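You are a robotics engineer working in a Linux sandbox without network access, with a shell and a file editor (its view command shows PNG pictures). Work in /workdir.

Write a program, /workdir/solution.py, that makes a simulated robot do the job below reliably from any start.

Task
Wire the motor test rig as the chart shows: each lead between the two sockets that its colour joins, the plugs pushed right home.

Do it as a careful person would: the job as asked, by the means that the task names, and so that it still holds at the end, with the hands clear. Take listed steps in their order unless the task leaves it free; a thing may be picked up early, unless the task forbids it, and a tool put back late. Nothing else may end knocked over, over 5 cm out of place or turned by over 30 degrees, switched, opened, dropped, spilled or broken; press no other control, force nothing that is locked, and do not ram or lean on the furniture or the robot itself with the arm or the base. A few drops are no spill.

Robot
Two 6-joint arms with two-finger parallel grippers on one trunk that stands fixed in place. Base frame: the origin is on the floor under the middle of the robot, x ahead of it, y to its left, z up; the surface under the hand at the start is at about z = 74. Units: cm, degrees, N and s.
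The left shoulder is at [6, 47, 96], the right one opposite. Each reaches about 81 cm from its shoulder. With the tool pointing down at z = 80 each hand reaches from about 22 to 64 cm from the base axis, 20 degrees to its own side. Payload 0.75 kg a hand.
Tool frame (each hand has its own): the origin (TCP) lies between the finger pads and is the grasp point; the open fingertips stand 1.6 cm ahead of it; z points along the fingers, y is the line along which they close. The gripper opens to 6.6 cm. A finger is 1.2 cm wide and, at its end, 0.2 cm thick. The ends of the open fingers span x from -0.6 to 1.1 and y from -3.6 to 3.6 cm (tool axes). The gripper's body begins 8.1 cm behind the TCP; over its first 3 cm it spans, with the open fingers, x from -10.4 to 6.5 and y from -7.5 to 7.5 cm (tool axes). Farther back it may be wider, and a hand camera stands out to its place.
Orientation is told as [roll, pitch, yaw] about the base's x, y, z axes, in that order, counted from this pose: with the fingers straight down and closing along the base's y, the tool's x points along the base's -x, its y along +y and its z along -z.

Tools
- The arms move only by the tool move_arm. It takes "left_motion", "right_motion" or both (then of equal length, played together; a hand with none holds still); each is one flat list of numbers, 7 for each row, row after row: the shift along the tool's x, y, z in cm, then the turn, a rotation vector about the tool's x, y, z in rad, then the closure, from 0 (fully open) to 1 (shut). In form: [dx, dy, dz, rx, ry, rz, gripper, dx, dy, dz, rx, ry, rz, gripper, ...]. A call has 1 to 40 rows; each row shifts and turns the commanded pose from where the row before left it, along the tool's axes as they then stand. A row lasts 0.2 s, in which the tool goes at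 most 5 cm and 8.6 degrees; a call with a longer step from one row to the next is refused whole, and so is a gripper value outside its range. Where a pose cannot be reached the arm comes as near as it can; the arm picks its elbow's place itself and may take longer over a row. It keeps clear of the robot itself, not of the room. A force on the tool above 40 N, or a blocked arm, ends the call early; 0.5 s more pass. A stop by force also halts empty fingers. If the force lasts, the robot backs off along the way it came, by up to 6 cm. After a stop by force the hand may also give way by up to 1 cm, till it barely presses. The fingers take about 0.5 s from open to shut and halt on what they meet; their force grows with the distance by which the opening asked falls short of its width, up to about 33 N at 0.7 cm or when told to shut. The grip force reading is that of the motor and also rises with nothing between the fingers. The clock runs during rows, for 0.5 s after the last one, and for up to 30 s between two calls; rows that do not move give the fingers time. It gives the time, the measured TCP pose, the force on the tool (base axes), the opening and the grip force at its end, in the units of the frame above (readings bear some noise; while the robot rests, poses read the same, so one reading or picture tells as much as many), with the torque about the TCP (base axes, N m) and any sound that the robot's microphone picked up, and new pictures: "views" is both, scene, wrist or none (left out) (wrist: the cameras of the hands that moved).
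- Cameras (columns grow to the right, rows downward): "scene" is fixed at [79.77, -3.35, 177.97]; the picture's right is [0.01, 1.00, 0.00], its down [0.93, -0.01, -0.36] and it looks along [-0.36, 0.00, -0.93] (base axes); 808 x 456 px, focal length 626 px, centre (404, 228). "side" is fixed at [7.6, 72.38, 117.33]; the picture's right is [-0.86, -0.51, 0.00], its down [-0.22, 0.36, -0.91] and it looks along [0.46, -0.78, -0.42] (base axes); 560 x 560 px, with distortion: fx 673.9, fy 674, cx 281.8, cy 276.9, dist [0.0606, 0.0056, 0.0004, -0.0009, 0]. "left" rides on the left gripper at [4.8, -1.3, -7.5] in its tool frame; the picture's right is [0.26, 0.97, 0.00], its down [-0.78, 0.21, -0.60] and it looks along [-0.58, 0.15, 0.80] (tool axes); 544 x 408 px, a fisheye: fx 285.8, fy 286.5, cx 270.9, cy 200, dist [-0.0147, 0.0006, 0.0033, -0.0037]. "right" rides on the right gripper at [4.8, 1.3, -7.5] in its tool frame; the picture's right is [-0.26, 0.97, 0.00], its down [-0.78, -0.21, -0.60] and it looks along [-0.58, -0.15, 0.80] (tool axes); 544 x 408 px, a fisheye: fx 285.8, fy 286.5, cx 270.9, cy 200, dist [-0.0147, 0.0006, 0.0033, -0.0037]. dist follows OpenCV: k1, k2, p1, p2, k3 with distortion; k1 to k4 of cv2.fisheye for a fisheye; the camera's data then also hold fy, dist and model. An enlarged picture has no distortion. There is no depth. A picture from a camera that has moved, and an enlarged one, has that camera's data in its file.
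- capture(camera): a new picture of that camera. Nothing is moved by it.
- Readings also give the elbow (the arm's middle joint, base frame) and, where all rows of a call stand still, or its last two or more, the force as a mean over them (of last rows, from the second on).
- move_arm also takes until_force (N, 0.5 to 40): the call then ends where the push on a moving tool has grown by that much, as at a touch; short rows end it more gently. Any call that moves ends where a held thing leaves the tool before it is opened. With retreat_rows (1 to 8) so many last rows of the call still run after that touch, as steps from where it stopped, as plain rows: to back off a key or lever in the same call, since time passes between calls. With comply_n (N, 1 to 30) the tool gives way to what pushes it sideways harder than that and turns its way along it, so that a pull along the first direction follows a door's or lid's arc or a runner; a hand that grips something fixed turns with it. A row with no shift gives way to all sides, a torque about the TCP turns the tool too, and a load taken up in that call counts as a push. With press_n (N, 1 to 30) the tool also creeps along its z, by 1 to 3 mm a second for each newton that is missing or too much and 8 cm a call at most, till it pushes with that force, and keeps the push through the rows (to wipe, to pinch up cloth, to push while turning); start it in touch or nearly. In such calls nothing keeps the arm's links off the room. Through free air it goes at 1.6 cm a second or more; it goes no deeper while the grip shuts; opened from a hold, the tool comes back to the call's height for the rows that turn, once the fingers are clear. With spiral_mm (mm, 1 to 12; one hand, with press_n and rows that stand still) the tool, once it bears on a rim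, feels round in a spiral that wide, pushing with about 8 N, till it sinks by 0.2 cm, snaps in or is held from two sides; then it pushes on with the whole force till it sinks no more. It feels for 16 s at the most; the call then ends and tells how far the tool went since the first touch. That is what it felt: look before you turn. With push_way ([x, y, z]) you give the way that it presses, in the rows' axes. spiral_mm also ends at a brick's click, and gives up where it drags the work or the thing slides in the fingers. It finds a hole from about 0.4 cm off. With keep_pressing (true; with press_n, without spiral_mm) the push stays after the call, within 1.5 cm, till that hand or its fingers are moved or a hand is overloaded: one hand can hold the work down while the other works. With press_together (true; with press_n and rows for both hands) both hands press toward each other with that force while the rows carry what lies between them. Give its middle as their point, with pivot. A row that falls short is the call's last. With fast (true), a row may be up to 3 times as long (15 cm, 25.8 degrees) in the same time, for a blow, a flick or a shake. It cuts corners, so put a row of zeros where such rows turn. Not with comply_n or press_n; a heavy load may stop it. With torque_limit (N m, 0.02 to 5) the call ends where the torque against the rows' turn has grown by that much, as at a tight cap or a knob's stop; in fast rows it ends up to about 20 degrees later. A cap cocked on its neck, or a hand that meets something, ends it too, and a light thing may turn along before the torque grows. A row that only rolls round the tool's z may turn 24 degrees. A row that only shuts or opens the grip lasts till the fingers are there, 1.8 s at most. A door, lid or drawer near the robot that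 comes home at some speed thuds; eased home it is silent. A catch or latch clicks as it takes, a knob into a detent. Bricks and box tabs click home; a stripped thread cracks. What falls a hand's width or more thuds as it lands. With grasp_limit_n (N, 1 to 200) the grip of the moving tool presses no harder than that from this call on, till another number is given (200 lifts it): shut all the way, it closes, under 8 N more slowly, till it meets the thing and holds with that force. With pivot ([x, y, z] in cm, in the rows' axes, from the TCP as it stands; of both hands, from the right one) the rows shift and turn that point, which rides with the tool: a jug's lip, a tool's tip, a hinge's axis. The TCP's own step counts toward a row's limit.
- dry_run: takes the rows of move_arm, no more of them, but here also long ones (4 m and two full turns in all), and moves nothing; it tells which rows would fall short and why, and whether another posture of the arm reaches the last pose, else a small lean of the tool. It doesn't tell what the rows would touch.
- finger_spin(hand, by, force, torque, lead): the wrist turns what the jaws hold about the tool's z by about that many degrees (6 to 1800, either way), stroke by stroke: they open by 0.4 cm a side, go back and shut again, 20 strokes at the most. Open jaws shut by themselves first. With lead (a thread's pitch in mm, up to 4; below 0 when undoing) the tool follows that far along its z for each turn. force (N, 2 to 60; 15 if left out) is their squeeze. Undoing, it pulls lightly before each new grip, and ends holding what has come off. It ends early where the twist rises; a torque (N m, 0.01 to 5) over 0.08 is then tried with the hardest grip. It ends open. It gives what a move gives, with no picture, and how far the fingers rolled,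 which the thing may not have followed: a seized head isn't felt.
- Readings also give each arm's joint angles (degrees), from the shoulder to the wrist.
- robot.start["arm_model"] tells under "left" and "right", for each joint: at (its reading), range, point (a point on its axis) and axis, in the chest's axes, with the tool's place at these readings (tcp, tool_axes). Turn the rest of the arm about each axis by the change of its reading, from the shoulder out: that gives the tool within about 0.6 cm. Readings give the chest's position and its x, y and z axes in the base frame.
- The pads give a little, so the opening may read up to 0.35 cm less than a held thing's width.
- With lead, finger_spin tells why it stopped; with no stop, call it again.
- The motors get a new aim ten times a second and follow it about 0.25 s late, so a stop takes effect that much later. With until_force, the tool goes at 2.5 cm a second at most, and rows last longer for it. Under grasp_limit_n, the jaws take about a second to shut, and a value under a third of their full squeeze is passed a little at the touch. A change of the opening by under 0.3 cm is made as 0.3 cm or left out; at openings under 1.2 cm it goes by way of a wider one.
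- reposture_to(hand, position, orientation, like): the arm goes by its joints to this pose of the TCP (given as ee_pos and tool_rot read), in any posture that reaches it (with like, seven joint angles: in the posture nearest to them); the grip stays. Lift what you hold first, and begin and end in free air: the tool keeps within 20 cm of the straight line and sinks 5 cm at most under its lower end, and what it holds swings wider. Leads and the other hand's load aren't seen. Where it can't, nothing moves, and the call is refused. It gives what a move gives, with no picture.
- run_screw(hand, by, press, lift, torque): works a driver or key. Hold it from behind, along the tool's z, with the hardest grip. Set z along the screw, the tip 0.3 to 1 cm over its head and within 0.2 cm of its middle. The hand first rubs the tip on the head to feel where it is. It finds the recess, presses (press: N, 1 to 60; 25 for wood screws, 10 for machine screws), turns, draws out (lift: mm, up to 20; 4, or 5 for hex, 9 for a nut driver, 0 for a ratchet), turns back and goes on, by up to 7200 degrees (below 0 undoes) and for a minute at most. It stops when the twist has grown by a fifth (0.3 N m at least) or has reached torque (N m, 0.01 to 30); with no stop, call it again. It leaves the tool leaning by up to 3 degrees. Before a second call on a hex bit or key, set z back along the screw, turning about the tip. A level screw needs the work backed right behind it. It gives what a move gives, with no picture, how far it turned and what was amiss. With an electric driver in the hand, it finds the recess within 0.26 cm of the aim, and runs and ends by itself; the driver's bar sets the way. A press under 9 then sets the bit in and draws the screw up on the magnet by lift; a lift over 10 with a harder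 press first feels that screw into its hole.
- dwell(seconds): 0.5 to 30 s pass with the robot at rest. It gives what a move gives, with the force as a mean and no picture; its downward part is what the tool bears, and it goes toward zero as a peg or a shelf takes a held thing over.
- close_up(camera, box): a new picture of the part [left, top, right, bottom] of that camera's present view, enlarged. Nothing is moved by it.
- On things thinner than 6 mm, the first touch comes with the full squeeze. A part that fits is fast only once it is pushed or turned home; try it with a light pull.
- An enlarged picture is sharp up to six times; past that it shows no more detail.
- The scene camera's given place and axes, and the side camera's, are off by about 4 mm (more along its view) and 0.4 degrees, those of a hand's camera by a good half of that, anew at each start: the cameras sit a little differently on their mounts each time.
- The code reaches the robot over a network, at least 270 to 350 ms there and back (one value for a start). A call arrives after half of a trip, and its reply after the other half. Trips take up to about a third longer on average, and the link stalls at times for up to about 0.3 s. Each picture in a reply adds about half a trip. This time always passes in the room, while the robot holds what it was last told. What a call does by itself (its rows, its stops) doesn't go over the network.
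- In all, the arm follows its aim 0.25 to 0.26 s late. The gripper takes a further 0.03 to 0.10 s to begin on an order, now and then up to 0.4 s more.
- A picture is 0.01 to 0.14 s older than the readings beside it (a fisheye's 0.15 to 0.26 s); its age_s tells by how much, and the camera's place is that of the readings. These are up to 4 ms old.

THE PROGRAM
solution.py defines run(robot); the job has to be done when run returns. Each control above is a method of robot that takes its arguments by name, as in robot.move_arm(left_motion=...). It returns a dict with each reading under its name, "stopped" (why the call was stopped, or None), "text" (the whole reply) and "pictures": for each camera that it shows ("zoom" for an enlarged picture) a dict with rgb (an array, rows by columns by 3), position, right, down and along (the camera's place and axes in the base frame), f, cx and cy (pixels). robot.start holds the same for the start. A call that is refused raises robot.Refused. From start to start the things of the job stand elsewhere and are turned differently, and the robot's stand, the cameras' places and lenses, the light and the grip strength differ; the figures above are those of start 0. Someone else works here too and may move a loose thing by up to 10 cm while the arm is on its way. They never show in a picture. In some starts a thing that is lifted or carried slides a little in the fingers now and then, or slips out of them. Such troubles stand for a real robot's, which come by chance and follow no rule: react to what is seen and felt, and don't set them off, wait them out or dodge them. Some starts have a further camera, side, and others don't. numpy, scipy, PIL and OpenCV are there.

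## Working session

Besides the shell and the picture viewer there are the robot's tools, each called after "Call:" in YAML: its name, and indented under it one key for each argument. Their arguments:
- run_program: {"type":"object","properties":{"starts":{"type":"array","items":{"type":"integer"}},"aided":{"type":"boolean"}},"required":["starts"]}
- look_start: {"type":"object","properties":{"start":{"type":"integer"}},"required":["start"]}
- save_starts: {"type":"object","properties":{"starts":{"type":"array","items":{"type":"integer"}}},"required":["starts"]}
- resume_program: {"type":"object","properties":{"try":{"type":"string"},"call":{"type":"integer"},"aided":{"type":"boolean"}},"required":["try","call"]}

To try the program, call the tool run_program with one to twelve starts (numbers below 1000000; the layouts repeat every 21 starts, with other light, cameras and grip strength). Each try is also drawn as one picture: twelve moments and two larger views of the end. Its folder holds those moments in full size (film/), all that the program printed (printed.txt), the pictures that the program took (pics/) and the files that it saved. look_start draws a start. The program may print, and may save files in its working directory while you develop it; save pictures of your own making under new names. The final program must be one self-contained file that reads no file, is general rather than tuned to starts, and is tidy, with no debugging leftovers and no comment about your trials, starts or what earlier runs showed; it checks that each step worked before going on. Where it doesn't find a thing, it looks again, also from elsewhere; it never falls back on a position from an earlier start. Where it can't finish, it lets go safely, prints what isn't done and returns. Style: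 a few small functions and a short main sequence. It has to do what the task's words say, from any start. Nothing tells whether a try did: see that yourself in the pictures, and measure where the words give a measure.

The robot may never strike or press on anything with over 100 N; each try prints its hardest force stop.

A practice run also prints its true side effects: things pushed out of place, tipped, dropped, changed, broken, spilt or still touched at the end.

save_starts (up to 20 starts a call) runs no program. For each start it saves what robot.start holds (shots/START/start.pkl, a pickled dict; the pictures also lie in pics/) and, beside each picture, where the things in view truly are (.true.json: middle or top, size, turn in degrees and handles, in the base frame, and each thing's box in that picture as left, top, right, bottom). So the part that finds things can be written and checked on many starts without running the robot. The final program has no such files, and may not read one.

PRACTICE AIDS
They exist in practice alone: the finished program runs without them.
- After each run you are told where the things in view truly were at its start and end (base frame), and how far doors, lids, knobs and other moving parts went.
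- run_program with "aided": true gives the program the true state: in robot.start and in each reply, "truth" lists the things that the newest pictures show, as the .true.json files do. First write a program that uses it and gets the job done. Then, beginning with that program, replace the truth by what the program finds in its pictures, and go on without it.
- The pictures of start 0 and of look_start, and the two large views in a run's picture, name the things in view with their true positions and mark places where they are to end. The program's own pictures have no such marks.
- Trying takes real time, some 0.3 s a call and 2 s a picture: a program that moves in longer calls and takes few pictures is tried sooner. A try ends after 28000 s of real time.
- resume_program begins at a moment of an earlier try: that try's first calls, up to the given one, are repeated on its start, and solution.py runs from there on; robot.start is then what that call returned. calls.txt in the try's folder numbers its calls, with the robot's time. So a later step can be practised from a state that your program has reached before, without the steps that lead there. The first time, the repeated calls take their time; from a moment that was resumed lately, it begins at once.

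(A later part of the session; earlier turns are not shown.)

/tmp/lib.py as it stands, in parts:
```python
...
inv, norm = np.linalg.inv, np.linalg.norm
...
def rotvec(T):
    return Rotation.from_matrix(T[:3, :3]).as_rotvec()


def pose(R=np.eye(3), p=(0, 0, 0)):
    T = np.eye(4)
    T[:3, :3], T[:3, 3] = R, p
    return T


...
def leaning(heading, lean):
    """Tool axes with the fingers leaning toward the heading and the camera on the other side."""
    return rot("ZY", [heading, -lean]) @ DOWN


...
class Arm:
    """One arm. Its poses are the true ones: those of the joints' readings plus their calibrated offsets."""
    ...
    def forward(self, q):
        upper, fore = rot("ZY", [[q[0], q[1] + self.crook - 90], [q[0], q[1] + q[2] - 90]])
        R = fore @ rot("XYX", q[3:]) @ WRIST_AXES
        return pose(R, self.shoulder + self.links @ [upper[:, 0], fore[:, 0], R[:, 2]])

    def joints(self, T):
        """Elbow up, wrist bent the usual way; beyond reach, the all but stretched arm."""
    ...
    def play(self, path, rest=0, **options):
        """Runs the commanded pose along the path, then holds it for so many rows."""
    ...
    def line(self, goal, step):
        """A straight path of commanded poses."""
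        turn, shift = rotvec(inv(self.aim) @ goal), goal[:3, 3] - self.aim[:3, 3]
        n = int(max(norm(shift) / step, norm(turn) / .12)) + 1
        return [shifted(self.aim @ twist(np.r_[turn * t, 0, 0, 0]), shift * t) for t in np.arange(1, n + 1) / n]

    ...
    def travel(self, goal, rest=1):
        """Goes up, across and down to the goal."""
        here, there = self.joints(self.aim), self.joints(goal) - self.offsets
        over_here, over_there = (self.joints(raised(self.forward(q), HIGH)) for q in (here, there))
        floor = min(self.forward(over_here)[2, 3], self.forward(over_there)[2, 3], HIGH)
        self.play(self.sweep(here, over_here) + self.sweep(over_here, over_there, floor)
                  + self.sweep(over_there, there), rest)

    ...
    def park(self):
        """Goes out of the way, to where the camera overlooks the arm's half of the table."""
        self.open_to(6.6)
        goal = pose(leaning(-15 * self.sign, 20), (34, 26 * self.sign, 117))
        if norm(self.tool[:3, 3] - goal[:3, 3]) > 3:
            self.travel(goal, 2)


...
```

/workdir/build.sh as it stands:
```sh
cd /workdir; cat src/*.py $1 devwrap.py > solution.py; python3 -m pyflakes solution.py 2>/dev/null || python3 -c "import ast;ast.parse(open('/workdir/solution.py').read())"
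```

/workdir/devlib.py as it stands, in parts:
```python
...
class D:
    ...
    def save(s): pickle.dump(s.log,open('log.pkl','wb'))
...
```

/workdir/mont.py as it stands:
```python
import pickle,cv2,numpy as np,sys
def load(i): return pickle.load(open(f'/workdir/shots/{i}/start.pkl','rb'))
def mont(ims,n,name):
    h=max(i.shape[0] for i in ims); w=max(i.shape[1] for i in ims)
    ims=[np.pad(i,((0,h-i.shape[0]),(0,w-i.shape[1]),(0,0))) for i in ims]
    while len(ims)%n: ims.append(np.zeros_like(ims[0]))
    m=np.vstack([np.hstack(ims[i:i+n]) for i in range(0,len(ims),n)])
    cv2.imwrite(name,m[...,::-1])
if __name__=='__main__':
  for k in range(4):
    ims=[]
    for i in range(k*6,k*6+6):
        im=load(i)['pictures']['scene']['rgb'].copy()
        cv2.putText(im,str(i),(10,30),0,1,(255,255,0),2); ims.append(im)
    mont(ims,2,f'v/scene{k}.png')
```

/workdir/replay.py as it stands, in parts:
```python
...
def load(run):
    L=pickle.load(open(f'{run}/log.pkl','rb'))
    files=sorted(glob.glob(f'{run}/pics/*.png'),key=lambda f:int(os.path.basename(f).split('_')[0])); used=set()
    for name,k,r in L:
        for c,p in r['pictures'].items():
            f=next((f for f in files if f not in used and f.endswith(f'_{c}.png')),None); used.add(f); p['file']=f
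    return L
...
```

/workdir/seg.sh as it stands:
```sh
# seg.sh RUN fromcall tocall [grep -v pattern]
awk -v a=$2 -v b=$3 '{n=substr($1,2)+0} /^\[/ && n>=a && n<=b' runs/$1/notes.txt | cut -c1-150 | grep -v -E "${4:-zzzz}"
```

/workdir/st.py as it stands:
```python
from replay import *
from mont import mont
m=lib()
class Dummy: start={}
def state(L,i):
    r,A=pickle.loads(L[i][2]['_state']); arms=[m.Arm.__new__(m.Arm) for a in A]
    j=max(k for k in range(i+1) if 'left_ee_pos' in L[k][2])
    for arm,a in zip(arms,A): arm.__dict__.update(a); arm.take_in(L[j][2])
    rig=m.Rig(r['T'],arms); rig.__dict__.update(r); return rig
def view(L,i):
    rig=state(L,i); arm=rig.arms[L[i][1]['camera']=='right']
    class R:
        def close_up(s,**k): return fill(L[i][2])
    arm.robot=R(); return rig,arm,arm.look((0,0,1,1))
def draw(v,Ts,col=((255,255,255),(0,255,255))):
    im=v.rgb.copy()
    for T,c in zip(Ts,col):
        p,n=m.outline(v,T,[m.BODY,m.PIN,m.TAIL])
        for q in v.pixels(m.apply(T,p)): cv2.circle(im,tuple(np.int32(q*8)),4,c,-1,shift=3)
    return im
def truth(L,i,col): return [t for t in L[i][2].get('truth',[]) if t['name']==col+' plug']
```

View /workdir/v/m.png

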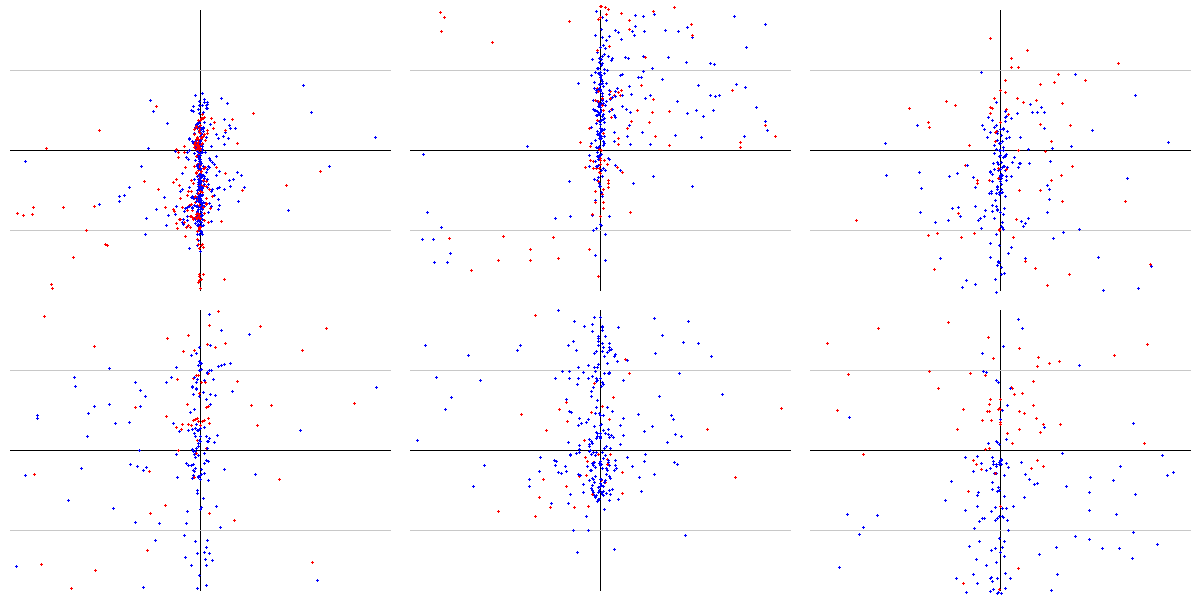

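```bash
cd /workdir && cat > jseq.py <<'E'
from st import *
L=load('runs/'+sys.argv[1]); ref=None
for i in range(int(sys.argv[2]),int(sys.argv[3])+1):
    n,k,r=L[i]
    if n!='move_arm': continue
    side='left' if 'left_motion' in k else 'right'
    rig=state(L,i); arm=rig.arms[side=='right']
    q=arm.joints(arm.reading); c=arm.joints(arm.aim)
    if ref is None: ref=q; p0=arm.reading[:3,3]; print(q)
    T=arm.forward(q); J=np.array([np.r_[(arm.forward(q+.01*t)-T)[:3,3],m.rotvec(arm.forward(q+.01*t)@m.inv(T))] for t in np.eye(6)])/np.radians(.01)
    tau=J@np.r_[arm.force,100*np.array(r[side+'_wrist_torque'])]
    f=lambda v,s='%5.2f':' '.join(s%x for x in v)
    print(i,'c',f(c-ref),'| q',f(q-ref),'| tau',f(tau,'%4.0f'),'| p',f(arm.reading[:3,3]-p0),'P' if 'press_n' in k else 'U' if 'until_force' in k else '')
E
python3 jseq.py 021_start0 136 203
```

```text
[ 46.29  40.06  86.6  -69.31  46.77 106.7 ]
137 c  0.29 -0.21 -0.91  0.10  0.02 -0.56 | q  0.00  0.00  0.00  0.00  0.00  0.00 | tau   12  134  153   45   29   -4 | p  0.00  0.00  0.00 
138 c  0.45  1.31 -1.24 -0.89 -0.27  1.03 | q  0.14  0.63 -0.52 -0.67 -0.08  1.42 | tau  -90  -39  151   48  128    6 | p  0.14  0.28 -0.20 
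139 c  0.44  2.81 -1.17 -1.72 -0.82  1.47 | q  0.17  2.12 -0.62 -1.54 -0.63  1.88 | tau  -67  -63  134   42  110    7 | p  0.09  0.35 -1.49 
140 c  0.44  2.70 -0.95 -1.83 -0.86  1.62 | q  0.16  2.13 -0.61 -1.59 -0.70  1.80 | tau  -55  -37   75   23   68    3 | p  0.10  0.36 -1.50 
141 c  0.44  2.58 -0.70 -1.94 -0.90  1.79 | q  0.18  2.16 -0.61 -1.89 -0.67  2.16 | tau   47  -85 -118  -24  -27    7 | p  0.13  0.38 -1.47 
142 c  0.46  2.41 -0.34 -2.11 -0.95  2.05 | q  0.18  2.17 -0.49 -1.87 -0.72  2.18 | tau   42 -120 -155  -37  -29    6 | p  0.08  0.35 -1.56 
143 c  0.46  2.31 -0.14 -2.21 -0.98  2.19 | q  0.23  2.17 -0.14 -2.04 -0.81  2.50 | tau   70  -49 -117  -20  -44    7 | p -0.05  0.29 -1.73 
144 c  0.40  2.33 -0.27 -2.12 -0.98  2.02 | q  0.24  2.18 -0.12 -2.06 -0.80  2.49 | tau   31  -58 -137  -28  -44    9 | p -0.06  0.28 -1.75 
145 c  0.35  2.35 -0.45 -2.00 -0.97  1.79 | q  0.24  2.18 -0.09 -2.08 -0.80  2.52 | tau   16  -11  -44  -11  -10    1 | p -0.07  0.28 -1.76 
146 c  0.29  2.37 -0.65 -1.86 -0.96  1.53 | q  0.25  2.20 -0.10 -2.10 -0.79  2.24 | tau   -1   52   76   20   32   -3 | p -0.07  0.28 -1.77 
147 c  0.23  2.40 -0.88 -1.69 -0.94  1.24 | q  0.26  2.20 -0.40 -1.88 -0.79  1.64 | tau  -66   66  188   43   95   -6 | p  0.00  0.40 -1.64 
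148 c  0.16  2.35 -0.79 -1.76 -1.01  1.28 | q  0.25  2.24 -0.52 -1.78 -0.71  1.57 | tau  -26   17  101   26   66   -3 | p  0.03  0.39 -1.63 
149 c  0.11  2.29 -0.67 -1.84 -1.06  1.34 | q  0.11  2.18 -0.46 -1.70 -0.86  1.49 | tau  -17   22   15    7   18    3 | p  0.08  0.31 -1.63 
150 c  0.11  2.29 -0.67 -1.84 -1.06  1.34 | q  0.12  2.85 -0.49 -3.33 -1.06  2.98 | tau  -43 -261   35   -3  127  -11 | p  0.24  0.38 -1.99 P
152 c  0.11 -0.05 -0.74  0.35 -0.24 -1.81 | q  0.11  2.84 -0.47 -2.95 -1.16  2.63 | tau  114   10  -25   -1  -31   -2 | p  0.18  0.37 -2.07 U
153 c  0.11 -0.11 -0.75  0.40 -0.22 -1.89 | q  0.05  0.68 -0.49  0.03 -0.50 -0.98 | tau  108  174 -109  -26 -161   -5 | p  0.06  0.30 -0.44 
155 c  0.28  0.47 -0.41 -2.47  0.29  1.88 | q  0.05  0.54 -0.31 -2.15  0.06  2.11 | tau   72   -3 -159  -31 -107    8 | p  0.36  0.16  0.06 
156 c  0.44  1.93 -0.23 -3.87 -0.09  4.07 | q  0.10  1.02 -0.06 -3.64 -0.07  4.14 | tau  -48 -126  -28   -2   60    8 | p  0.41  0.16 -0.28 
157 c  0.59  3.62 -0.37 -4.60 -0.42  4.88 | q  0.45  2.84 -0.13 -4.34 -0.02  4.92 | tau -107    9  164   44  101   -1 | p  0.09  0.23 -1.88 
158 c  0.55  3.75 -0.76 -4.38 -0.38  4.52 | q  0.42  2.92 -0.24 -4.24 -0.12  4.69 | tau -122  -68  157   28  135   -6 | p  0.12  0.26 -1.93 
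159 c  0.51  3.79 -1.06 -4.16 -0.34  4.17 | q  0.44  3.12 -0.77 -3.92 -0.01  4.26 | tau  -53    3  205   50  114   -6 | p  0.22  0.40 -1.88 
160 c  0.45  3.69 -0.95 -4.19 -0.38  4.16 | q  0.43  3.08 -0.69 -4.01 -0.12  4.34 | tau  -47   -6  103   25   63   -1 | p  0.22  0.41 -1.88 
161 c  0.38  3.57 -0.82 -4.24 -0.44  4.16 | q  0.41  3.13 -0.77 -3.95 -0.05  4.33 | tau   66 -106  -33   -7   14   -1 | p  0.24  0.39 -1.89 
162 c  0.34  3.45 -0.68 -4.27 -0.47  4.16 | q  0.41  3.13 -0.77 -3.95 -0.05  4.33 | tau   83  -53   20   20   13    3 | p  0.24  0.39 -1.89 
163 c  0.30  3.32 -0.55 -4.29 -0.51  4.16 | q  0.40  3.09 -0.69 -4.04 -0.15  4.34 | tau  127 -184 -161  -30  -36   11 | p  0.24  0.39 -1.89 
164 c  0.26  3.20 -0.42 -4.32 -0.54  4.16 | q  0.42  3.14 -0.79 -3.94 -0.03  4.25 | tau   46 -113 -112  -25  -13    6 | p  0.24  0.39 -1.89 
165 c  0.22  3.08 -0.29 -4.34 -0.57  4.15 | q  0.40  3.10 -0.71 -4.02 -0.13  4.27 | tau  112  -85 -188  -41  -73    8 | p  0.24  0.39 -1.89 
166 c  0.17  2.96 -0.17 -4.36 -0.60  4.14 | q  0.40  3.08 -0.56 -4.16 -0.20  4.27 | tau  195  -46 -214  -40 -126    9 | p  0.21  0.37 -1.93 
167 c  0.13  2.85 -0.15 -4.30 -0.61  4.02 | q  0.44  3.10 -0.50 -4.21 -0.17  4.33 | tau  145  -60 -180  -46  -85    1 | p  0.17  0.37 -1.97 
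168 c  0.06  2.74 -0.20 -4.18 -0.62  3.78 | q  0.44  3.07 -0.45 -4.23 -0.16  4.30 | tau  147   96  -95  -24 -103   -4 | p  0.16  0.35 -1.97 
169 c -0.01  2.66 -0.31 -4.03 -0.61  3.50 | q  0.42  3.04 -0.42 -4.13 -0.25  4.04 | tau  146    8  -97  -28  -72   -5 | p  0.15  0.35 -1.98 
170 c -0.08  2.58 -0.46 -3.86 -0.60  3.19 | q  0.42  3.05 -0.47 -3.95 -0.23  3.76 | tau   97   83  -29   -8  -53   -3 | p  0.14  0.35 -1.99 
171 c -0.08  2.58 -0.46 -3.86 -0.60  3.19 | q  0.35  3.20 -0.48 -5.03 -0.39  4.58 | tau   11 -180   47    7   88  -10 | p  0.33  0.39 -1.95 P
173 c -0.08  0.22 -0.49 -1.70  0.14  0.05 | q  0.36  3.22 -0.55 -4.81 -0.32  4.40 | tau   40  -23  -13    0  -15   -4 | p  0.31  0.38 -1.97 U
174 c -0.08  0.07 -0.50 -1.55  0.19 -0.16 | q  0.36  1.36 -0.50 -2.48  0.25  0.92 | tau   72  257   28   15 -115   -3 | p  0.20  0.33 -0.55 
176 c  0.41  0.33  0.45 -5.46  1.03  5.51 | q  0.77  1.31 -0.12 -5.61  1.18  5.74 | tau   83  108 -122  -22 -139    4 | p  0.33  0.42 -0.01 
177 c  0.46  1.47  0.91 -6.85  0.67  7.63 | q  0.79  1.28  0.44 -7.02  1.21  7.91 | tau  -11 -123  -96  -26   17    3 | p  0.34  0.32 -0.01 
178 c  0.52  3.25  0.91 -7.80  0.21  8.56 | q  0.89  3.08  0.51 -8.35  1.04  9.37 | tau   -3 -127  -25   -8   58    1 | p  0.21  0.26 -1.57 
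179 c  0.62  3.31  0.78 -7.68  0.30  8.49 | q  0.88  3.09  0.52 -8.35  0.83  9.26 | tau   33 -106  -60  -15   20    1 | p  0.21  0.31 -1.61 
180 c  0.68  3.34  0.72 -7.63  0.35  8.47 | q  0.96  3.10  0.54 -8.39  0.81  9.31 | tau  -67  -69    7   -8   56   -3 | p  0.16  0.38 -1.63 
181 c  0.68  3.34  0.72 -7.63  0.35  8.47 | q  1.03  3.61  0.50 -9.13  0.92  9.80 | tau  -47 -280  -12  -18  108  -13 | p  0.17  0.40 -1.95 P
183 c  0.68  0.88  0.83 -5.54  0.92  5.38 | q  1.06  3.61  0.56 -8.90  0.87  9.59 | tau  -28   59   59   12   -3   -2 | p  0.10  0.40 -2.03 U
184 c  0.68  0.13  0.81 -4.87  1.13  4.38 | q  1.06  1.54  0.41 -5.45  1.22  5.02 | tau   58  201  -51  -13 -136   -1 | p -0.07  0.41 -0.55 
186 c  0.55  0.63  0.73 -7.02  1.60  7.06 | q  1.05  1.45  0.49 -7.78  1.90  7.72 | tau  116   82  -81  -20 -109   -1 | p  0.28  0.32  0.03 
187 c  0.57  2.05  0.81 -8.32  1.28  9.02 | q  1.03  1.57  0.54 -8.66  1.86  9.23 | tau   26 -154  -87  -22   27    5 | p  0.39  0.36  0.06 
188 c  0.50  3.99  0.53 -8.67  0.81  9.59 | q  1.07  3.63  0.47 -9.34  1.47 10.35 | tau  -88  -99   59   14   98    2 | p  0.20  0.28 -1.84 
189 c  0.47  4.02  0.28 -8.50  0.83  9.30 | q  1.08  3.65  0.46 -9.37  1.44 10.16 | tau  -49  -98   87   17  103   -5 | p  0.20  0.30 -1.85 
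190 c  0.44  4.03  0.05 -8.32  0.85  9.01 | q  1.05  3.61  0.48 -9.28  1.34  9.90 | tau  -32  -67  111   24   91   -7 | p  0.20  0.30 -1.85 
191 c  0.41  4.06 -0.20 -8.14  0.88  8.71 | q  1.03  3.66  0.14 -8.87  1.41  9.46 | tau  -57  -93  134   30  120   -6 | p  0.26  0.35 -1.79 
192 c  0.41  4.06 -0.20 -8.14  0.88  8.71 | q  1.04  3.93 -0.08 -9.15  1.52  9.30 | tau  -53 -199  120   24  144  -15 | p  0.34  0.39 -1.86 P
194 c  0.41  1.60 -0.05 -6.11  1.42  5.68 | q  1.01  3.92 -0.14 -8.97  1.48  9.07 | tau   31  -45  -64  -11  -21    2 | p  0.35  0.39 -1.86 U
195 c  0.41  0.60 -0.07 -5.23  1.68  4.36 | q  1.02  2.01 -0.10 -5.83  1.89  4.79 | tau   55  267   74   27  -99   -6 | p  0.13  0.30 -0.58 
197 c  0.88  0.63  0.84 -8.42  2.21  9.11 | q  1.02  1.95  0.37 -8.63  2.15  9.41 | tau   96  122 -132  -26 -147    5 | p  0.40  0.26 -0.19 
198 c  1.22  1.61  1.21 -9.40  2.20 10.92 | q  1.54  1.81  0.94 -10.19  2.34 11.74 | tau   57  -20  -96  -19  -70    6 | p  0.17  0.58 -0.03 
199 c  1.16  3.23  1.15 -9.75  1.94 10.96 | q  1.64  3.07  0.87 -10.25  2.57 11.84 | tau  -16  -78    8    7   28    2 | p -0.02  0.43 -1.18 
200 c  1.15  3.51  1.05 -9.90  1.90 11.19 | q  1.66  3.45  0.84 -10.37  2.54 11.92 | tau  -35  -81  -36   -7   35    4 | p -0.06  0.42 -1.51 
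201 c  1.12  3.62  0.82 -9.82  1.90 11.03 | q  1.63  3.45  0.91 -10.72  2.33 12.03 | tau   -5  -69    1    8   46    5 | p -0.02  0.47 -1.51 
202 c  1.12  3.62  0.82 -9.82  1.90 11.03 | q  1.62  4.66  0.57 -11.62  2.21 12.69 | tau  -46 -265   68    8  149  -17 | p  0.05  0.52 -2.35 P
203 c  1.12  1.14  0.97 -7.83  2.38  8.01 | q  1.63  4.69  0.54 -11.60  2.24 12.57 | tau   90  -59  -96  -25  -48   -2 | p  0.05  0.52 -2.36 U
```

```bash
cd /workdir && cat > /tmp/e1.py <<'E'


def run(robot):
    arms = [Arm(robot, side) for side in ("left", "right")]
    out = []
    for arm, goal in ((arms[1], pose(leaning(-10, 50), (54, -15, 90))), (arms[0], pose(leaning(-70, 50), (45, 8, 90)))):
        arm.aim = arm.reading
        arm.travel(goal, 3)
        q0 = arm.joints(arm.aim)
        seq = np.r_[np.arange(0, 2.01, .2), np.arange(1.9, -.5, -.1), np.arange(-.3, 1.6, .1), 0, 0, 1.5, 1.5, .5, 1.1, .2, 1.6, 1.0, 0.8, 0.6]
        for s in seq:
            r = arm.play(arm.line(arm.forward(q0 + s * np.array([1, 1, -1, 1, 1, 1])), 1))
            out.append(np.r_[arm.sign, s, arm.joints(arm.reading) - q0, arm.force, r[arm.side + "_wrist_torque"], r[arm.side + "_joint angles"]])
        arm.park()
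    np.save("play.npy", out)
E
sh build.sh /tmp/e1.py
```

```text
(no output)
```

Call:
run_program:
  starts: [0,9]
  aided: true

```text
start 0: the program ran to its end; ended at 161 s after 134 calls; force stops 0; side effects: none; picture: runs/022_start0/film.png
truly, at the start (base frame, cm): red lead middle [46.6, 34.1, 74.2]; red plug middle [35.5, 32.4, 74.6], turned -71.0 degrees; red plug middle [36.9, 28.4, 74.6], turned -71.0 degrees; yellow lead middle [51.6, 23.9, 74.2]; yellow plug middle [40.3, 23.7, 74.6], turned -78.0 degrees; yellow plug middle [41.2, 19.6, 74.6], turned -78.0 degrees; green lead middle [50.5, 15.7, 74.2]; green plug middle [40.0, 11.9, 74.6], turned -59.0 degrees; green plug middle [42.2, 8.3, 74.6], turned -59.0 degrees; blue lead middle [43.0, -27.3, 74.2]; blue plug middle [31.6, -27.7, 74.6], turned -55.0 degrees; blue plug middle [34.0, -31.1, 74.6], turned -55.0 degrees; black lead middle [68.2, -35.3, 74.2]; black plug middle [57.9, -39.7, 74.6], turned -56.0 degrees; black plug middle [60.2, -43.2, 74.6], turned -56.0 degrees; wiring chart middle [77.0, 0.8, 87.3], turned -94.0 degrees
truly, at the end (base frame, cm): red lead middle [46.6, 34.1, 74.2]; red plug middle [35.5, 32.4, 74.6], turned -71.0 degrees; red plug middle [36.9, 28.4, 74.6], turned -71.0 degrees; yellow lead middle [51.6, 23.9, 74.2]; yellow plug middle [40.3, 23.7, 74.6], turned -78.0 degrees; yellow plug middle [41.2, 19.6, 74.6], turned -78.0 degrees; green lead middle [50.5, 15.7, 74.2]; green plug middle [40.0, 11.9, 74.6], turned -59.0 degrees; green plug middle [42.2, 8.3, 74.6], turned -59.0 degrees; blue lead middle [43.0, -27.3, 74.2]; blue plug middle [31.6, -27.7, 74.6], turned -55.0 degrees; blue plug middle [34.0, -31.1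, 74.6], turned -55.0 degrees; black lead middle [68.2, -35.3, 74.2]; black plug middle [57.9, -39.7, 74.6], turned -56.0 degrees; black plug middle [60.2, -43.2, 74.6], turned -56.0 degrees

start 9: the program ran to its end; ended at 155 s after 134 calls; force stops 0; side effects: none; picture: runs/022_start9/film.png
truly, at the start (base frame, cm): red lead middle [60.7, 28.1, 74.2]; red plug middle [49.7, 30.5, 74.6], turned -91.0 degrees; red plug middle [49.6, 26.3, 74.6], turned -91.0 degrees; yellow lead middle [53.9, 15.6, 74.2]; yellow plug middle [42.7, 16.5, 74.6], turned -84.0 degrees; yellow plug middle [43.2, 12.3, 74.6], turned -84.0 degrees; green lead middle [58.8, 7.9, 74.2]; green plug middle [47.6, 8.4, 74.6], turned -82.0 degrees; green plug middle [48.2, 4.2, 74.6], turned -82.0 degrees; blue lead middle [62.4, -36.4, 74.3]; blue plug middle [53.9, -32.9, 74.6], turned -90.0 degrees; blue plug middle [53.9, -37.1, 74.6], turned -90.0 degrees; black lead middle [53.3, -48.7, 74.2]; black plug middle [42.3, -46.7, 74.6], turned -90.0 degrees; black plug middle [42.3, -50.8, 74.6], turned -90.0 degrees
truly, at the end (base frame, cm): red lead middle [60.7, 28.1, 74.2]; red plug middle [49.7, 30.5, 74.6], turned -91.0 degrees; red plug middle [49.6, 26.3, 74.6], turned -91.0 degrees; yellow lead middle [53.9, 15.6, 74.2]; yellow plug middle [42.7, 16.5, 74.6], turned -84.0 degrees; yellow plug middle [43.2, 12.3, 74.6], turned -84.0 degrees; green lead middle [58.8, 7.9, 74.2]; green plug middle [47.6, 8.4, 74.6], turned -82.0 degrees; green plug middle [48.2, 4.2, 74.6], turned -82.0 degrees; blue lead middle [62.4, -36.4, 74.3]; blue plug middle [53.9, -32.9, 74.6], turned -90.0 degrees; blue plug middle [53.9, -37.1, 74.6], turned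 -90.0 degrees; black lead middle [53.3, -48.7, 74.2]; black plug middle [42.3, -46.7, 74.6], turned -90.0 degrees; black plug middle [42.3, -50.8, 74.6], turned -90.0 degrees
```

```bash
cd /workdir && cat > play.py <<'E'
import numpy as np,cv2,sys
im=np.full((1000,1500,3),255,np.uint8); row=0
for run in sys.argv[1:]:
    D=np.load(f'runs/{run}/play.npy')
    for sg in(-1,1):
        d=D[D[:,0]==sg]
        for j in range(6):
            ox,oy=250*j+70,250*row+175; s=(1,1,-1,1,1,1)[j]
            cv2.line(im,(ox-50,oy+50),(ox+160,oy-160),(200,200,200))
            p=np.c_[ox+d[:,1]*80,oy-s*d[:,2+j]*80].astype(np.int32); n=len(p)-11
            cv2.polylines(im,[p[:n]],False,(255,0,0))
            for q in p[:n]: cv2.circle(im,tuple(q),2,(255,0,0),-1)
            for q in p[n:]: cv2.circle(im,tuple(q),3,(0,0,255),-1)
        row+=1
cv2.imwrite('v/m.png',im)
E
python3 play.py 022_start0 022_start9
```

```text
(no output)
```

View /workdir/v/m.png

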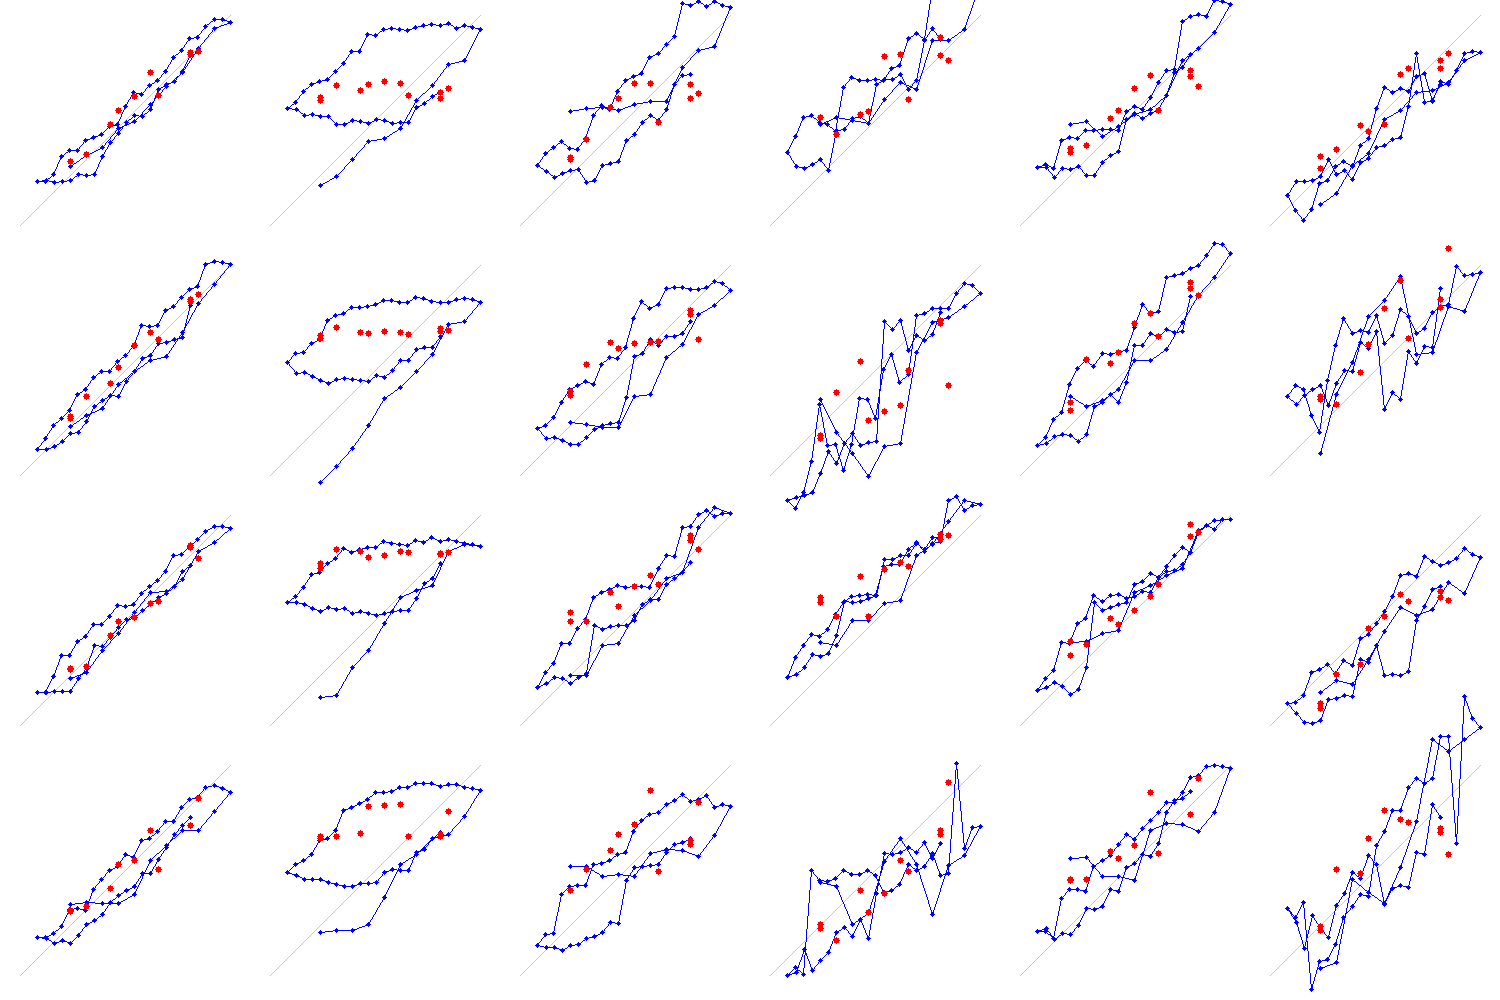

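```bash
cd /workdir && python3 - <<'E'
import numpy as np
np.set_printoptions(suppress=True,precision=2,linewidth=200)
D=np.load('runs/022_start0/play.npy'); d=D[D[:,0]==1]
for r in d[:40]: print(r[1:2],r[2:8],r[14:]-d[0,14:],r[8:11],r[11:14])
print(d[0,14:])
E
```

```text
[0.] [-0.02 -0.72 -0.03  0.32  0.35 -0.36] [0. 0. 0. 0. 0. 0. 0.] [-1.1  0.8  1.4] [-0.09  0.14 -0.12]
[0.2] [ 0.12 -0.52 -0.01 -0.1   0.23  0.38] [-0.1  0.2  0.   0.   0.3 -0.1 -0.7] [-1.4  0.2  1.2] [ 0.1  -0.17  0.17]
[0.4] [ 0.21 -0.3   0.03 -0.35  0.31  0.78] [-0.2  0.4  0.   0.   0.5  0.  -1. ] [-2.9  2.7  2.9] [ 0.08 -0.12  0.09]
[0.6] [ 0.51 -0.    0.03 -0.64  0.45  1.36] [-0.5  0.7  0.   0.   0.6  0.1 -1.4] [-5.1  2.3  1.6] [ 0.11 -0.13  0.12]
[0.8] [ 0.66  0.33 -0.35 -0.27  0.8   1.55] [-0.6  1.   0.  -0.3  0.3  0.4 -1.7] [-6.4  3.3  0.5] [ 0.04 -0.08  0.22]
[1.] [ 0.81  0.47 -0.39 -0.24  0.81  1.86] [-0.8  1.2  0.  -0.4  0.3  0.5 -2. ] [-5.5  3.2  2.1] [ 0.11 -0.14  0.16]
[1.2] [ 0.86  0.66 -0.85  0.91  0.95  0.89] [-0.9  1.4  0.  -0.8 -0.7  0.7 -1.2] [-6.   3.1  2.1] [ 0.04 -0.14  0.17]
[1.4] [ 1.15  0.88 -1.    1.28  1.29  0.91] [-1.1  1.6  0.  -1.  -1.   0.9 -1.2] [-4.4  3.   2.2] [ 0.16 -0.15  0.13]
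[1.6] [ 1.52  1.25 -1.39  1.34  1.62  1.48] [-1.5  1.9  0.  -1.3 -1.3  1.3 -1.5] [-5.2  3.8  1.4] [ 0.03 -0.08  0.23]
[1.8] [ 1.75  1.29 -1.49  1.48  1.84  1.41] [-1.7  2.   0.  -1.4 -1.4  1.5 -1.6] [-5.6  3.1  0.8] [ 0.06 -0.1   0.25]
[2.] [ 2.01  1.54 -1.68  1.65  2.15  1.91] [-2.   2.2  0.  -1.7 -1.5  1.8 -2.1] [-4.8  3.2  1.3] [ 0.02 -0.1   0.22]
[1.9] [ 2.03  1.57 -1.77  1.75  2.26  1.88] [-2.   2.2  0.  -1.7 -1.5  1.8 -2.1] [-4.2  3.7  2.1] [ 0.   -0.05  0.07]
[1.8] [ 2.04  1.58 -1.79  1.77  2.27  1.87] [-2.   2.2  0.  -1.7 -1.6  1.8 -2.1] [-2.3  1.3  1. ] [ 0.01 -0.02  0.  ]
[1.7] [ 2.    1.57 -1.72  1.64  2.12  1.98] [-2.   2.3  0.  -1.7 -1.6  1.8 -2. ] [-2.3  1.9  0.5] [-0.06 -0.01  0.09]
[1.6] [ 1.74  1.53 -1.69  1.46  2.    1.5 ] [-1.8  2.3  0.  -1.7 -1.4  1.8 -1.7] [ 1.1 -0.9  1.3] [-0.05  0.11 -0.24]
[1.5] [ 1.69  1.53 -1.69  1.45  1.96  1.48] [-1.7  2.3  0.  -1.7 -1.3  1.7 -1.7] [ 1.4 -0.4  1.3] [-0.06  0.13 -0.17]
[1.4] [ 1.6   1.54 -1.72  1.46  1.9   1.41] [-1.6  2.3  0.  -1.7 -1.2  1.6 -1.7] [ 2.5 -1.9  0.5] [ 0.    0.11 -0.2 ]
[1.3] [ 1.48  1.58 -1.71  1.4   1.87  1.21] [-1.5  2.3  0.  -1.7 -1.2  1.5 -1.4] [ 3.1 -0.3 -1. ] [-0.07  0.16 -0.17]
[1.2] [ 1.43  1.59 -1.7   1.37  1.85  1.15] [-1.4  2.2  0.  -1.7 -1.3  1.5 -1.2] [ 0.3 -0.2 -1.1] [-0.1   0.17 -0.11]
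[1.1] [ 1.24  1.53 -1.5   0.63  1.42  1.35] [-1.2  2.2  0.  -1.5 -0.7  1.1 -1.3] [ 4.3 -2.1 -1.7] [ 0.    0.11 -0.25]
[1.] [ 1.23  1.53 -1.45  0.54  1.39  1.45] [-1.2  2.2  0.  -1.5 -0.6  1.1 -1.4] [ 4.4 -2.3 -1. ] [-0.04  0.1  -0.21]
[0.9] [ 1.24  1.56 -1.54  0.88  1.51  1.12] [-1.2  2.2  0.  -1.5 -0.6  1.1 -1.4] [ 4.4 -2.6  0.5] [-0.01  0.11 -0.21]
[0.8] [ 0.99  1.55 -1.33  0.69  1.22  1.02] [-1.   2.2  0.  -1.2 -0.4  0.8 -1.3] [ 4.1 -3.6 -1.4] [-0.07  0.1  -0.22]
[0.7] [ 0.87  1.51 -0.97  0.08  0.93  1.37] [-0.9  2.2  0.  -1.  -0.1  0.7 -1.4] [ 5.9 -3.4 -1.6] [-0.08  0.11 -0.21]
[0.6] [ 0.79  1.49 -0.84  0.32  0.92  1.16] [-0.8  2.2  0.  -0.8 -0.1  0.6 -1.4] [ 6.4 -3.7 -3.7] [-0.01  0.11 -0.25]
[0.5] [ 0.67  1.47 -0.84  0.33  0.88  1.19] [-0.6  2.1  0.  -0.8 -0.1  0.5 -1.4] [ 5.2 -2.8 -2.6] [-0.03  0.11 -0.24]
[0.4] [ 0.67  1.47 -0.76 -0.24  0.89  1.15] [-0.6  2.1  0.  -0.7  0.5  0.5 -1.4] [ 6.1 -4.  -3.1] [ 0.05 -0.01 -0.16]
[0.3] [ 0.59  1.39 -0.51 -0.57  0.73  1.33] [-0.6  2.1  0.  -0.5  0.5  0.5 -1.4] [ 6.  -3.3 -3.6] [-0.03  0.03 -0.08]
[0.2] [ 0.44  1.37 -0.54 -0.25  0.8   0.99] [-0.5  2.   0.  -0.5  0.5  0.5 -1.3] [ 7.2 -4.6 -4.9] [-0.02  0.11 -0.24]
[0.1] [ 0.38  1.3  -0.49 -0.25  0.7   0.56] [-0.4  2.   0.  -0.4  0.4  0.3 -0.7] [ 7.4 -3.9 -4.3] [-0.09  0.16 -0.14]
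[-0.] [ 0.18  1.07 -0.44  0.25  0.5  -0.1 ] [-0.2  1.7  0.  -0.4  0.   0.1 -0.2] [ 6.7 -5.3 -4.1] [-0.11  0.14 -0.17]
[-0.1] [ 0.08  1.02 -0.28 -0.46  0.15  0.12] [-0.1  1.7  0.  -0.2  0.7 -0.2 -0.4] [ 6.8 -4.  -3.7] [ 0.01  0.11 -0.23]
[-0.2] [-0.01  0.9  -0.09 -0.84  0.07  0.45] [ 0.   1.6  0.  -0.1  0.8 -0.3 -0.4] [ 6.9 -4.8 -3.5] [-0.03  0.08 -0.22]
[-0.3] [-0.17  0.89  0.   -1.04 -0.15  0.49] [ 0.1  1.6  0.   0.   1.1 -0.4 -0.6] [ 6.8 -4.4 -3.1] [-0.01  0.1  -0.23]
[-0.4] [-0.3   0.79  0.04 -0.94 -0.26  0.35] [ 0.3  1.5  0.   0.1  1.1 -0.5 -0.6] [ 7.  -4.4 -4.7] [-0.09  0.13 -0.2 ]
[-0.3] [-0.3   0.65  0.16 -0.91 -0.23  0.25] [ 0.3  1.3  0.   0.2  1.1 -0.5 -0.5] [ 6.8 -4.5 -3.5] [-0.01  0.05 -0.06]
[-0.2] [-0.27  0.66  0.15 -0.88 -0.15  0.37] [ 0.3  1.3  0.   0.2  1.1 -0.5 -0.6] [ 6.3 -5.  -3.1] [ 0.03  0.02 -0.06]
[-0.1] [-0.21  0.61  0.19 -0.85 -0.12  0.45] [ 0.2  1.3  0.   0.3  1.1 -0.5 -0.7] [ 3.8 -4.3 -2.1] [ 0.07 -0.1  -0.01]
[0.] [-0.11  0.55  0.24 -0.61 -0.13  0.49] [ 0.2  1.3  0.   0.3  0.8 -0.5 -0.7] [ 2.6 -2.1 -3.7] [-0.02 -0.05  0.14]
[0.1] [-0.09  0.52  0.24 -0.33 -0.21  0.24] [ 0.1  1.3  0.   0.2  0.6 -0.5 -0.5] [-1.6  0.3 -2. ] [-0.01 -0.09  0.17]
[ 36.1  23.7   0.  102.5  72.6  26.9 -94.1]
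```

```bash
cd /workdir && cat > lands.py <<'E'
import re,sys,numpy as np,cv2
im=np.full((700,1400,3),255,np.uint8)
for ox in(350,1050):
    cv2.line(im,(ox-340,350),(ox+340,350),(200,200,200)); cv2.line(im,(ox,0),(ox,700),(200,200,200))
    for r in(1,2,3): cv2.circle(im,(ox,350),r*80,(200,200,200))
num=lambda s:np.array([float(x) for x in s.split()])
for run in sys.argv[1:]:
    for l in open(f'runs/{run}/notes.txt'):
        v=re.findall(r'\[([^\]]*)\]',l)
        if 'landed False' in l: m0=None; n=0
        elif '] way' in l:
            m=num(v[2]); ok=float(l.split()[3])>.3
            if n==0: m0=m if ok else None
            n+=1
        elif 'landed True' in l and m0 is not None:
            e=num(v[1])+m-m0; z=num(v[1])[2]
            cv2.circle(im,(int((350 if n==1 else 1050)+e[0]*800),int(350-e[1]*800)),5,(0,160,0) if e[2]>.27 else (0,160,255) if e[2]>.06 else (0,0,255),-1)
cv2.imwrite('v/m.png',im)
E
python3 lands.py 021_start0 021_start3 021_start9 021_start19; sh seg.sh 021_start19 1169 1420 'settle|seat' | head -50
```

```text
[1169] plugs red 1.23(38.1,33.1,74.5)@-30 1.23(40.4,36.6,74.5)@-30 0.59(46.5,33.0,74.5)@150
[1169] MOVE SUPPLY + left (38.1,33.1,74.5)@-30 [ -0.   0. -50.] None True
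[1171] near 1 0.82 [38.22 33.14 74.55] [-0.    0.09 -0.07] [-1.13 -0.11  0.56]
[1174] near 1 0.81 [38.18 33.2  74.54] [-0.01  0.04  0.07] [-0.09 -0.4   3.96]
[1181] grip 1.04 [ 0.01 -0.15  0.16]
[1183] held 0.8 1.04 [ 0.17  0.07 -0.14] [-1.18  0.86  0.17]
[1185] held 0.78 1.04 [ 0.25 -0.   -0.2 ] [-0.17  2.91  0.28]
[1189] landed False [ 0.1  -0.55  0.08] [-3.8  3.2  6.7] T[53.5, 6.6, 80.8]/2
[1190] way 0.79 0.82 [0.06 0.56 0.  ] [0.04 0.04 0.12]
[1193] held 0.82 1.04 [ 0.19  0.02 -0.15] [-0.27  2.62  0.55]
[1210] landed True [-0.09  0.07  0.1 ] [-7.7  6.   6.5] T[54.1, 6.6, 80.7]/2
[1211] way 0.79 0.72 [-0.08 -0.01  0.  ] [-0.11  0.09  0.18]
[1214] held 0.82 1.04 [ 0.19  0.04 -0.15] [-0.25  3.24  0.72]
[1223] landed True [-0.17  0.08 -0.07] [-6.3  3.9  7.2] T[54.2, 6.3, 80.8]/2
[1224] way 0.81 0.8 [ 0.38 -0.13  0.  ] [0.06 0.05 0.1 ]
[1227] held 0.84 1.04 [ 0.18  0.01 -0.19] [-0.14  3.82  0.93]
[1244] landed True [-0.19  0.04  0.02] [-2.3  1.7  5.6] T[54.1, 6.6, 80.8]/1
[1245] way 0.82 0.72 [ 0.16 -0.05  0.  ] [-0.03  0.07  0.14]
[1248] held 0.82 1.04 [ 0.23 -0.09 -0.13] [-0.08  4.31  1.42]
[1255] landed True [-0.06  0.    0.01] [-2.6  2.2  6.1] T[54.2, 6.6, 80.8]/1
[1256] way 0.81 0.74 [ 0.25 -0.13  0.  ] [0.06 0.08 0.09]
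[1259] held 0.81 1.04 [ 0.25  0.02 -0.18] [-0.14  4.28  1.39]
[1276] landed True [-0.1   0.11  0.05] [-5.7  4.3  6.8] T[54.1, 6.6, 80.8]/2
[1277] way 0.77 0.69 [-0.02 -0.08  0.  ] [-0.02  0.06  0.15]
[1279] SETBACK the plug didn't snap in
[1291] plugs red 1.24(47.3,32.7,74.5)@-75 1.18(44.9,20.8,74.5)@45 0.64(49.0,26.7,74.5)@105
[1291] MOVE SUPPLY + left (44.9,20.8,74.5)@45 [ -0.   0. -50.] None True
[1293] near 1 0.83 [44.73 21.12 74.54] [-0.01  0.34 -0.14] [-6.48 -0.11  3.27]
[1295] near 1 0.78 [44.73 21.09 74.53] [-0.02 -0.03  0.01] [ 0.99 -0.71 -0.09]
[1300] grip 1.04 [-0.06 -0.04  0.1 ]
[1302] held 0.82 1.04 [-0.    0.04 -0.06] [ 0.34 -2.37 -0.01]
[1304] held 0.69 1.04 [ 0.01 -0.01 -0.07] [ 0.35 -2.6  -0.03]
[1308] landed False [-0.   -0.62  0.1 ] [-4.1  3.3  7.2] T[53.4, 6.5, 80.8]/2
[1309] way 0.76 0.87 [0.14 0.62 0.  ] [0.04 0.04 0.11]
[1312] held 0.81 1.04 [ 0.02 -0.03 -0.11] [-0.01 -2.59  0.17]
[1328] landed True [-0.3   0.28 -0.06] [-6.5  4.9  5.5] T[54.4, 6.4, 80.8]/1
[1329] way 0.76 0.83 [ 0.47 -0.35  0.  ] [0.09 0.04 0.1 ]
[1332] held 0.78 1.04 [-0.01  0.01 -0.05] [-0.5  -3.08  0.45]
[1349] landed True [-0.17  0.18  0.05] [-5.   3.4  6.5] T[54.2, 6.6, 80.8]/2
[1350] way 0.76 0.76 [ 0.19 -0.16  0.  ] [0.09 0.07 0.1 ]
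[1353] held 0.78 1.04 [ 0.05 -0.01 -0.1 ] [-0.38 -2.13  0.54]
[1366] landed True [-0.32  0.26 -0.03] [-5.7  5.5  6.1] T[54.4, 6.4, 80.8]/1
[1367] way 0.77 0.83 [ 0.41 -0.33  0.  ] [0.09 0.07 0.1 ]
[1370] held 0.82 1.04 [-0.01  0.04 -0.07] [-0.66 -2.55  0.7 ]
[1387] landed True [-0.18  0.08  0.08] [-3.   3.1  6.4] T[54.1, 6.6, 80.8]/3
[1388] way 0.76 0.75 [ 0.12 -0.08  0.  ] [-0.01  0.07  0.14]
[1391] held 0.76 1.04 [ 0.07  0.02 -0.09] [-0.1  -1.12  0.92]
[1408] landed True [-0.27  0.25 -0.08] [-7.6  4.9  6.4] T[54.3, 6.4, 80.8]/1
[1409] way 0.79 0.82 [ 0.47 -0.29  0.  ] [0.09 0.07 0.1 ]
[1411] SETBACK the plug didn't snap in
```

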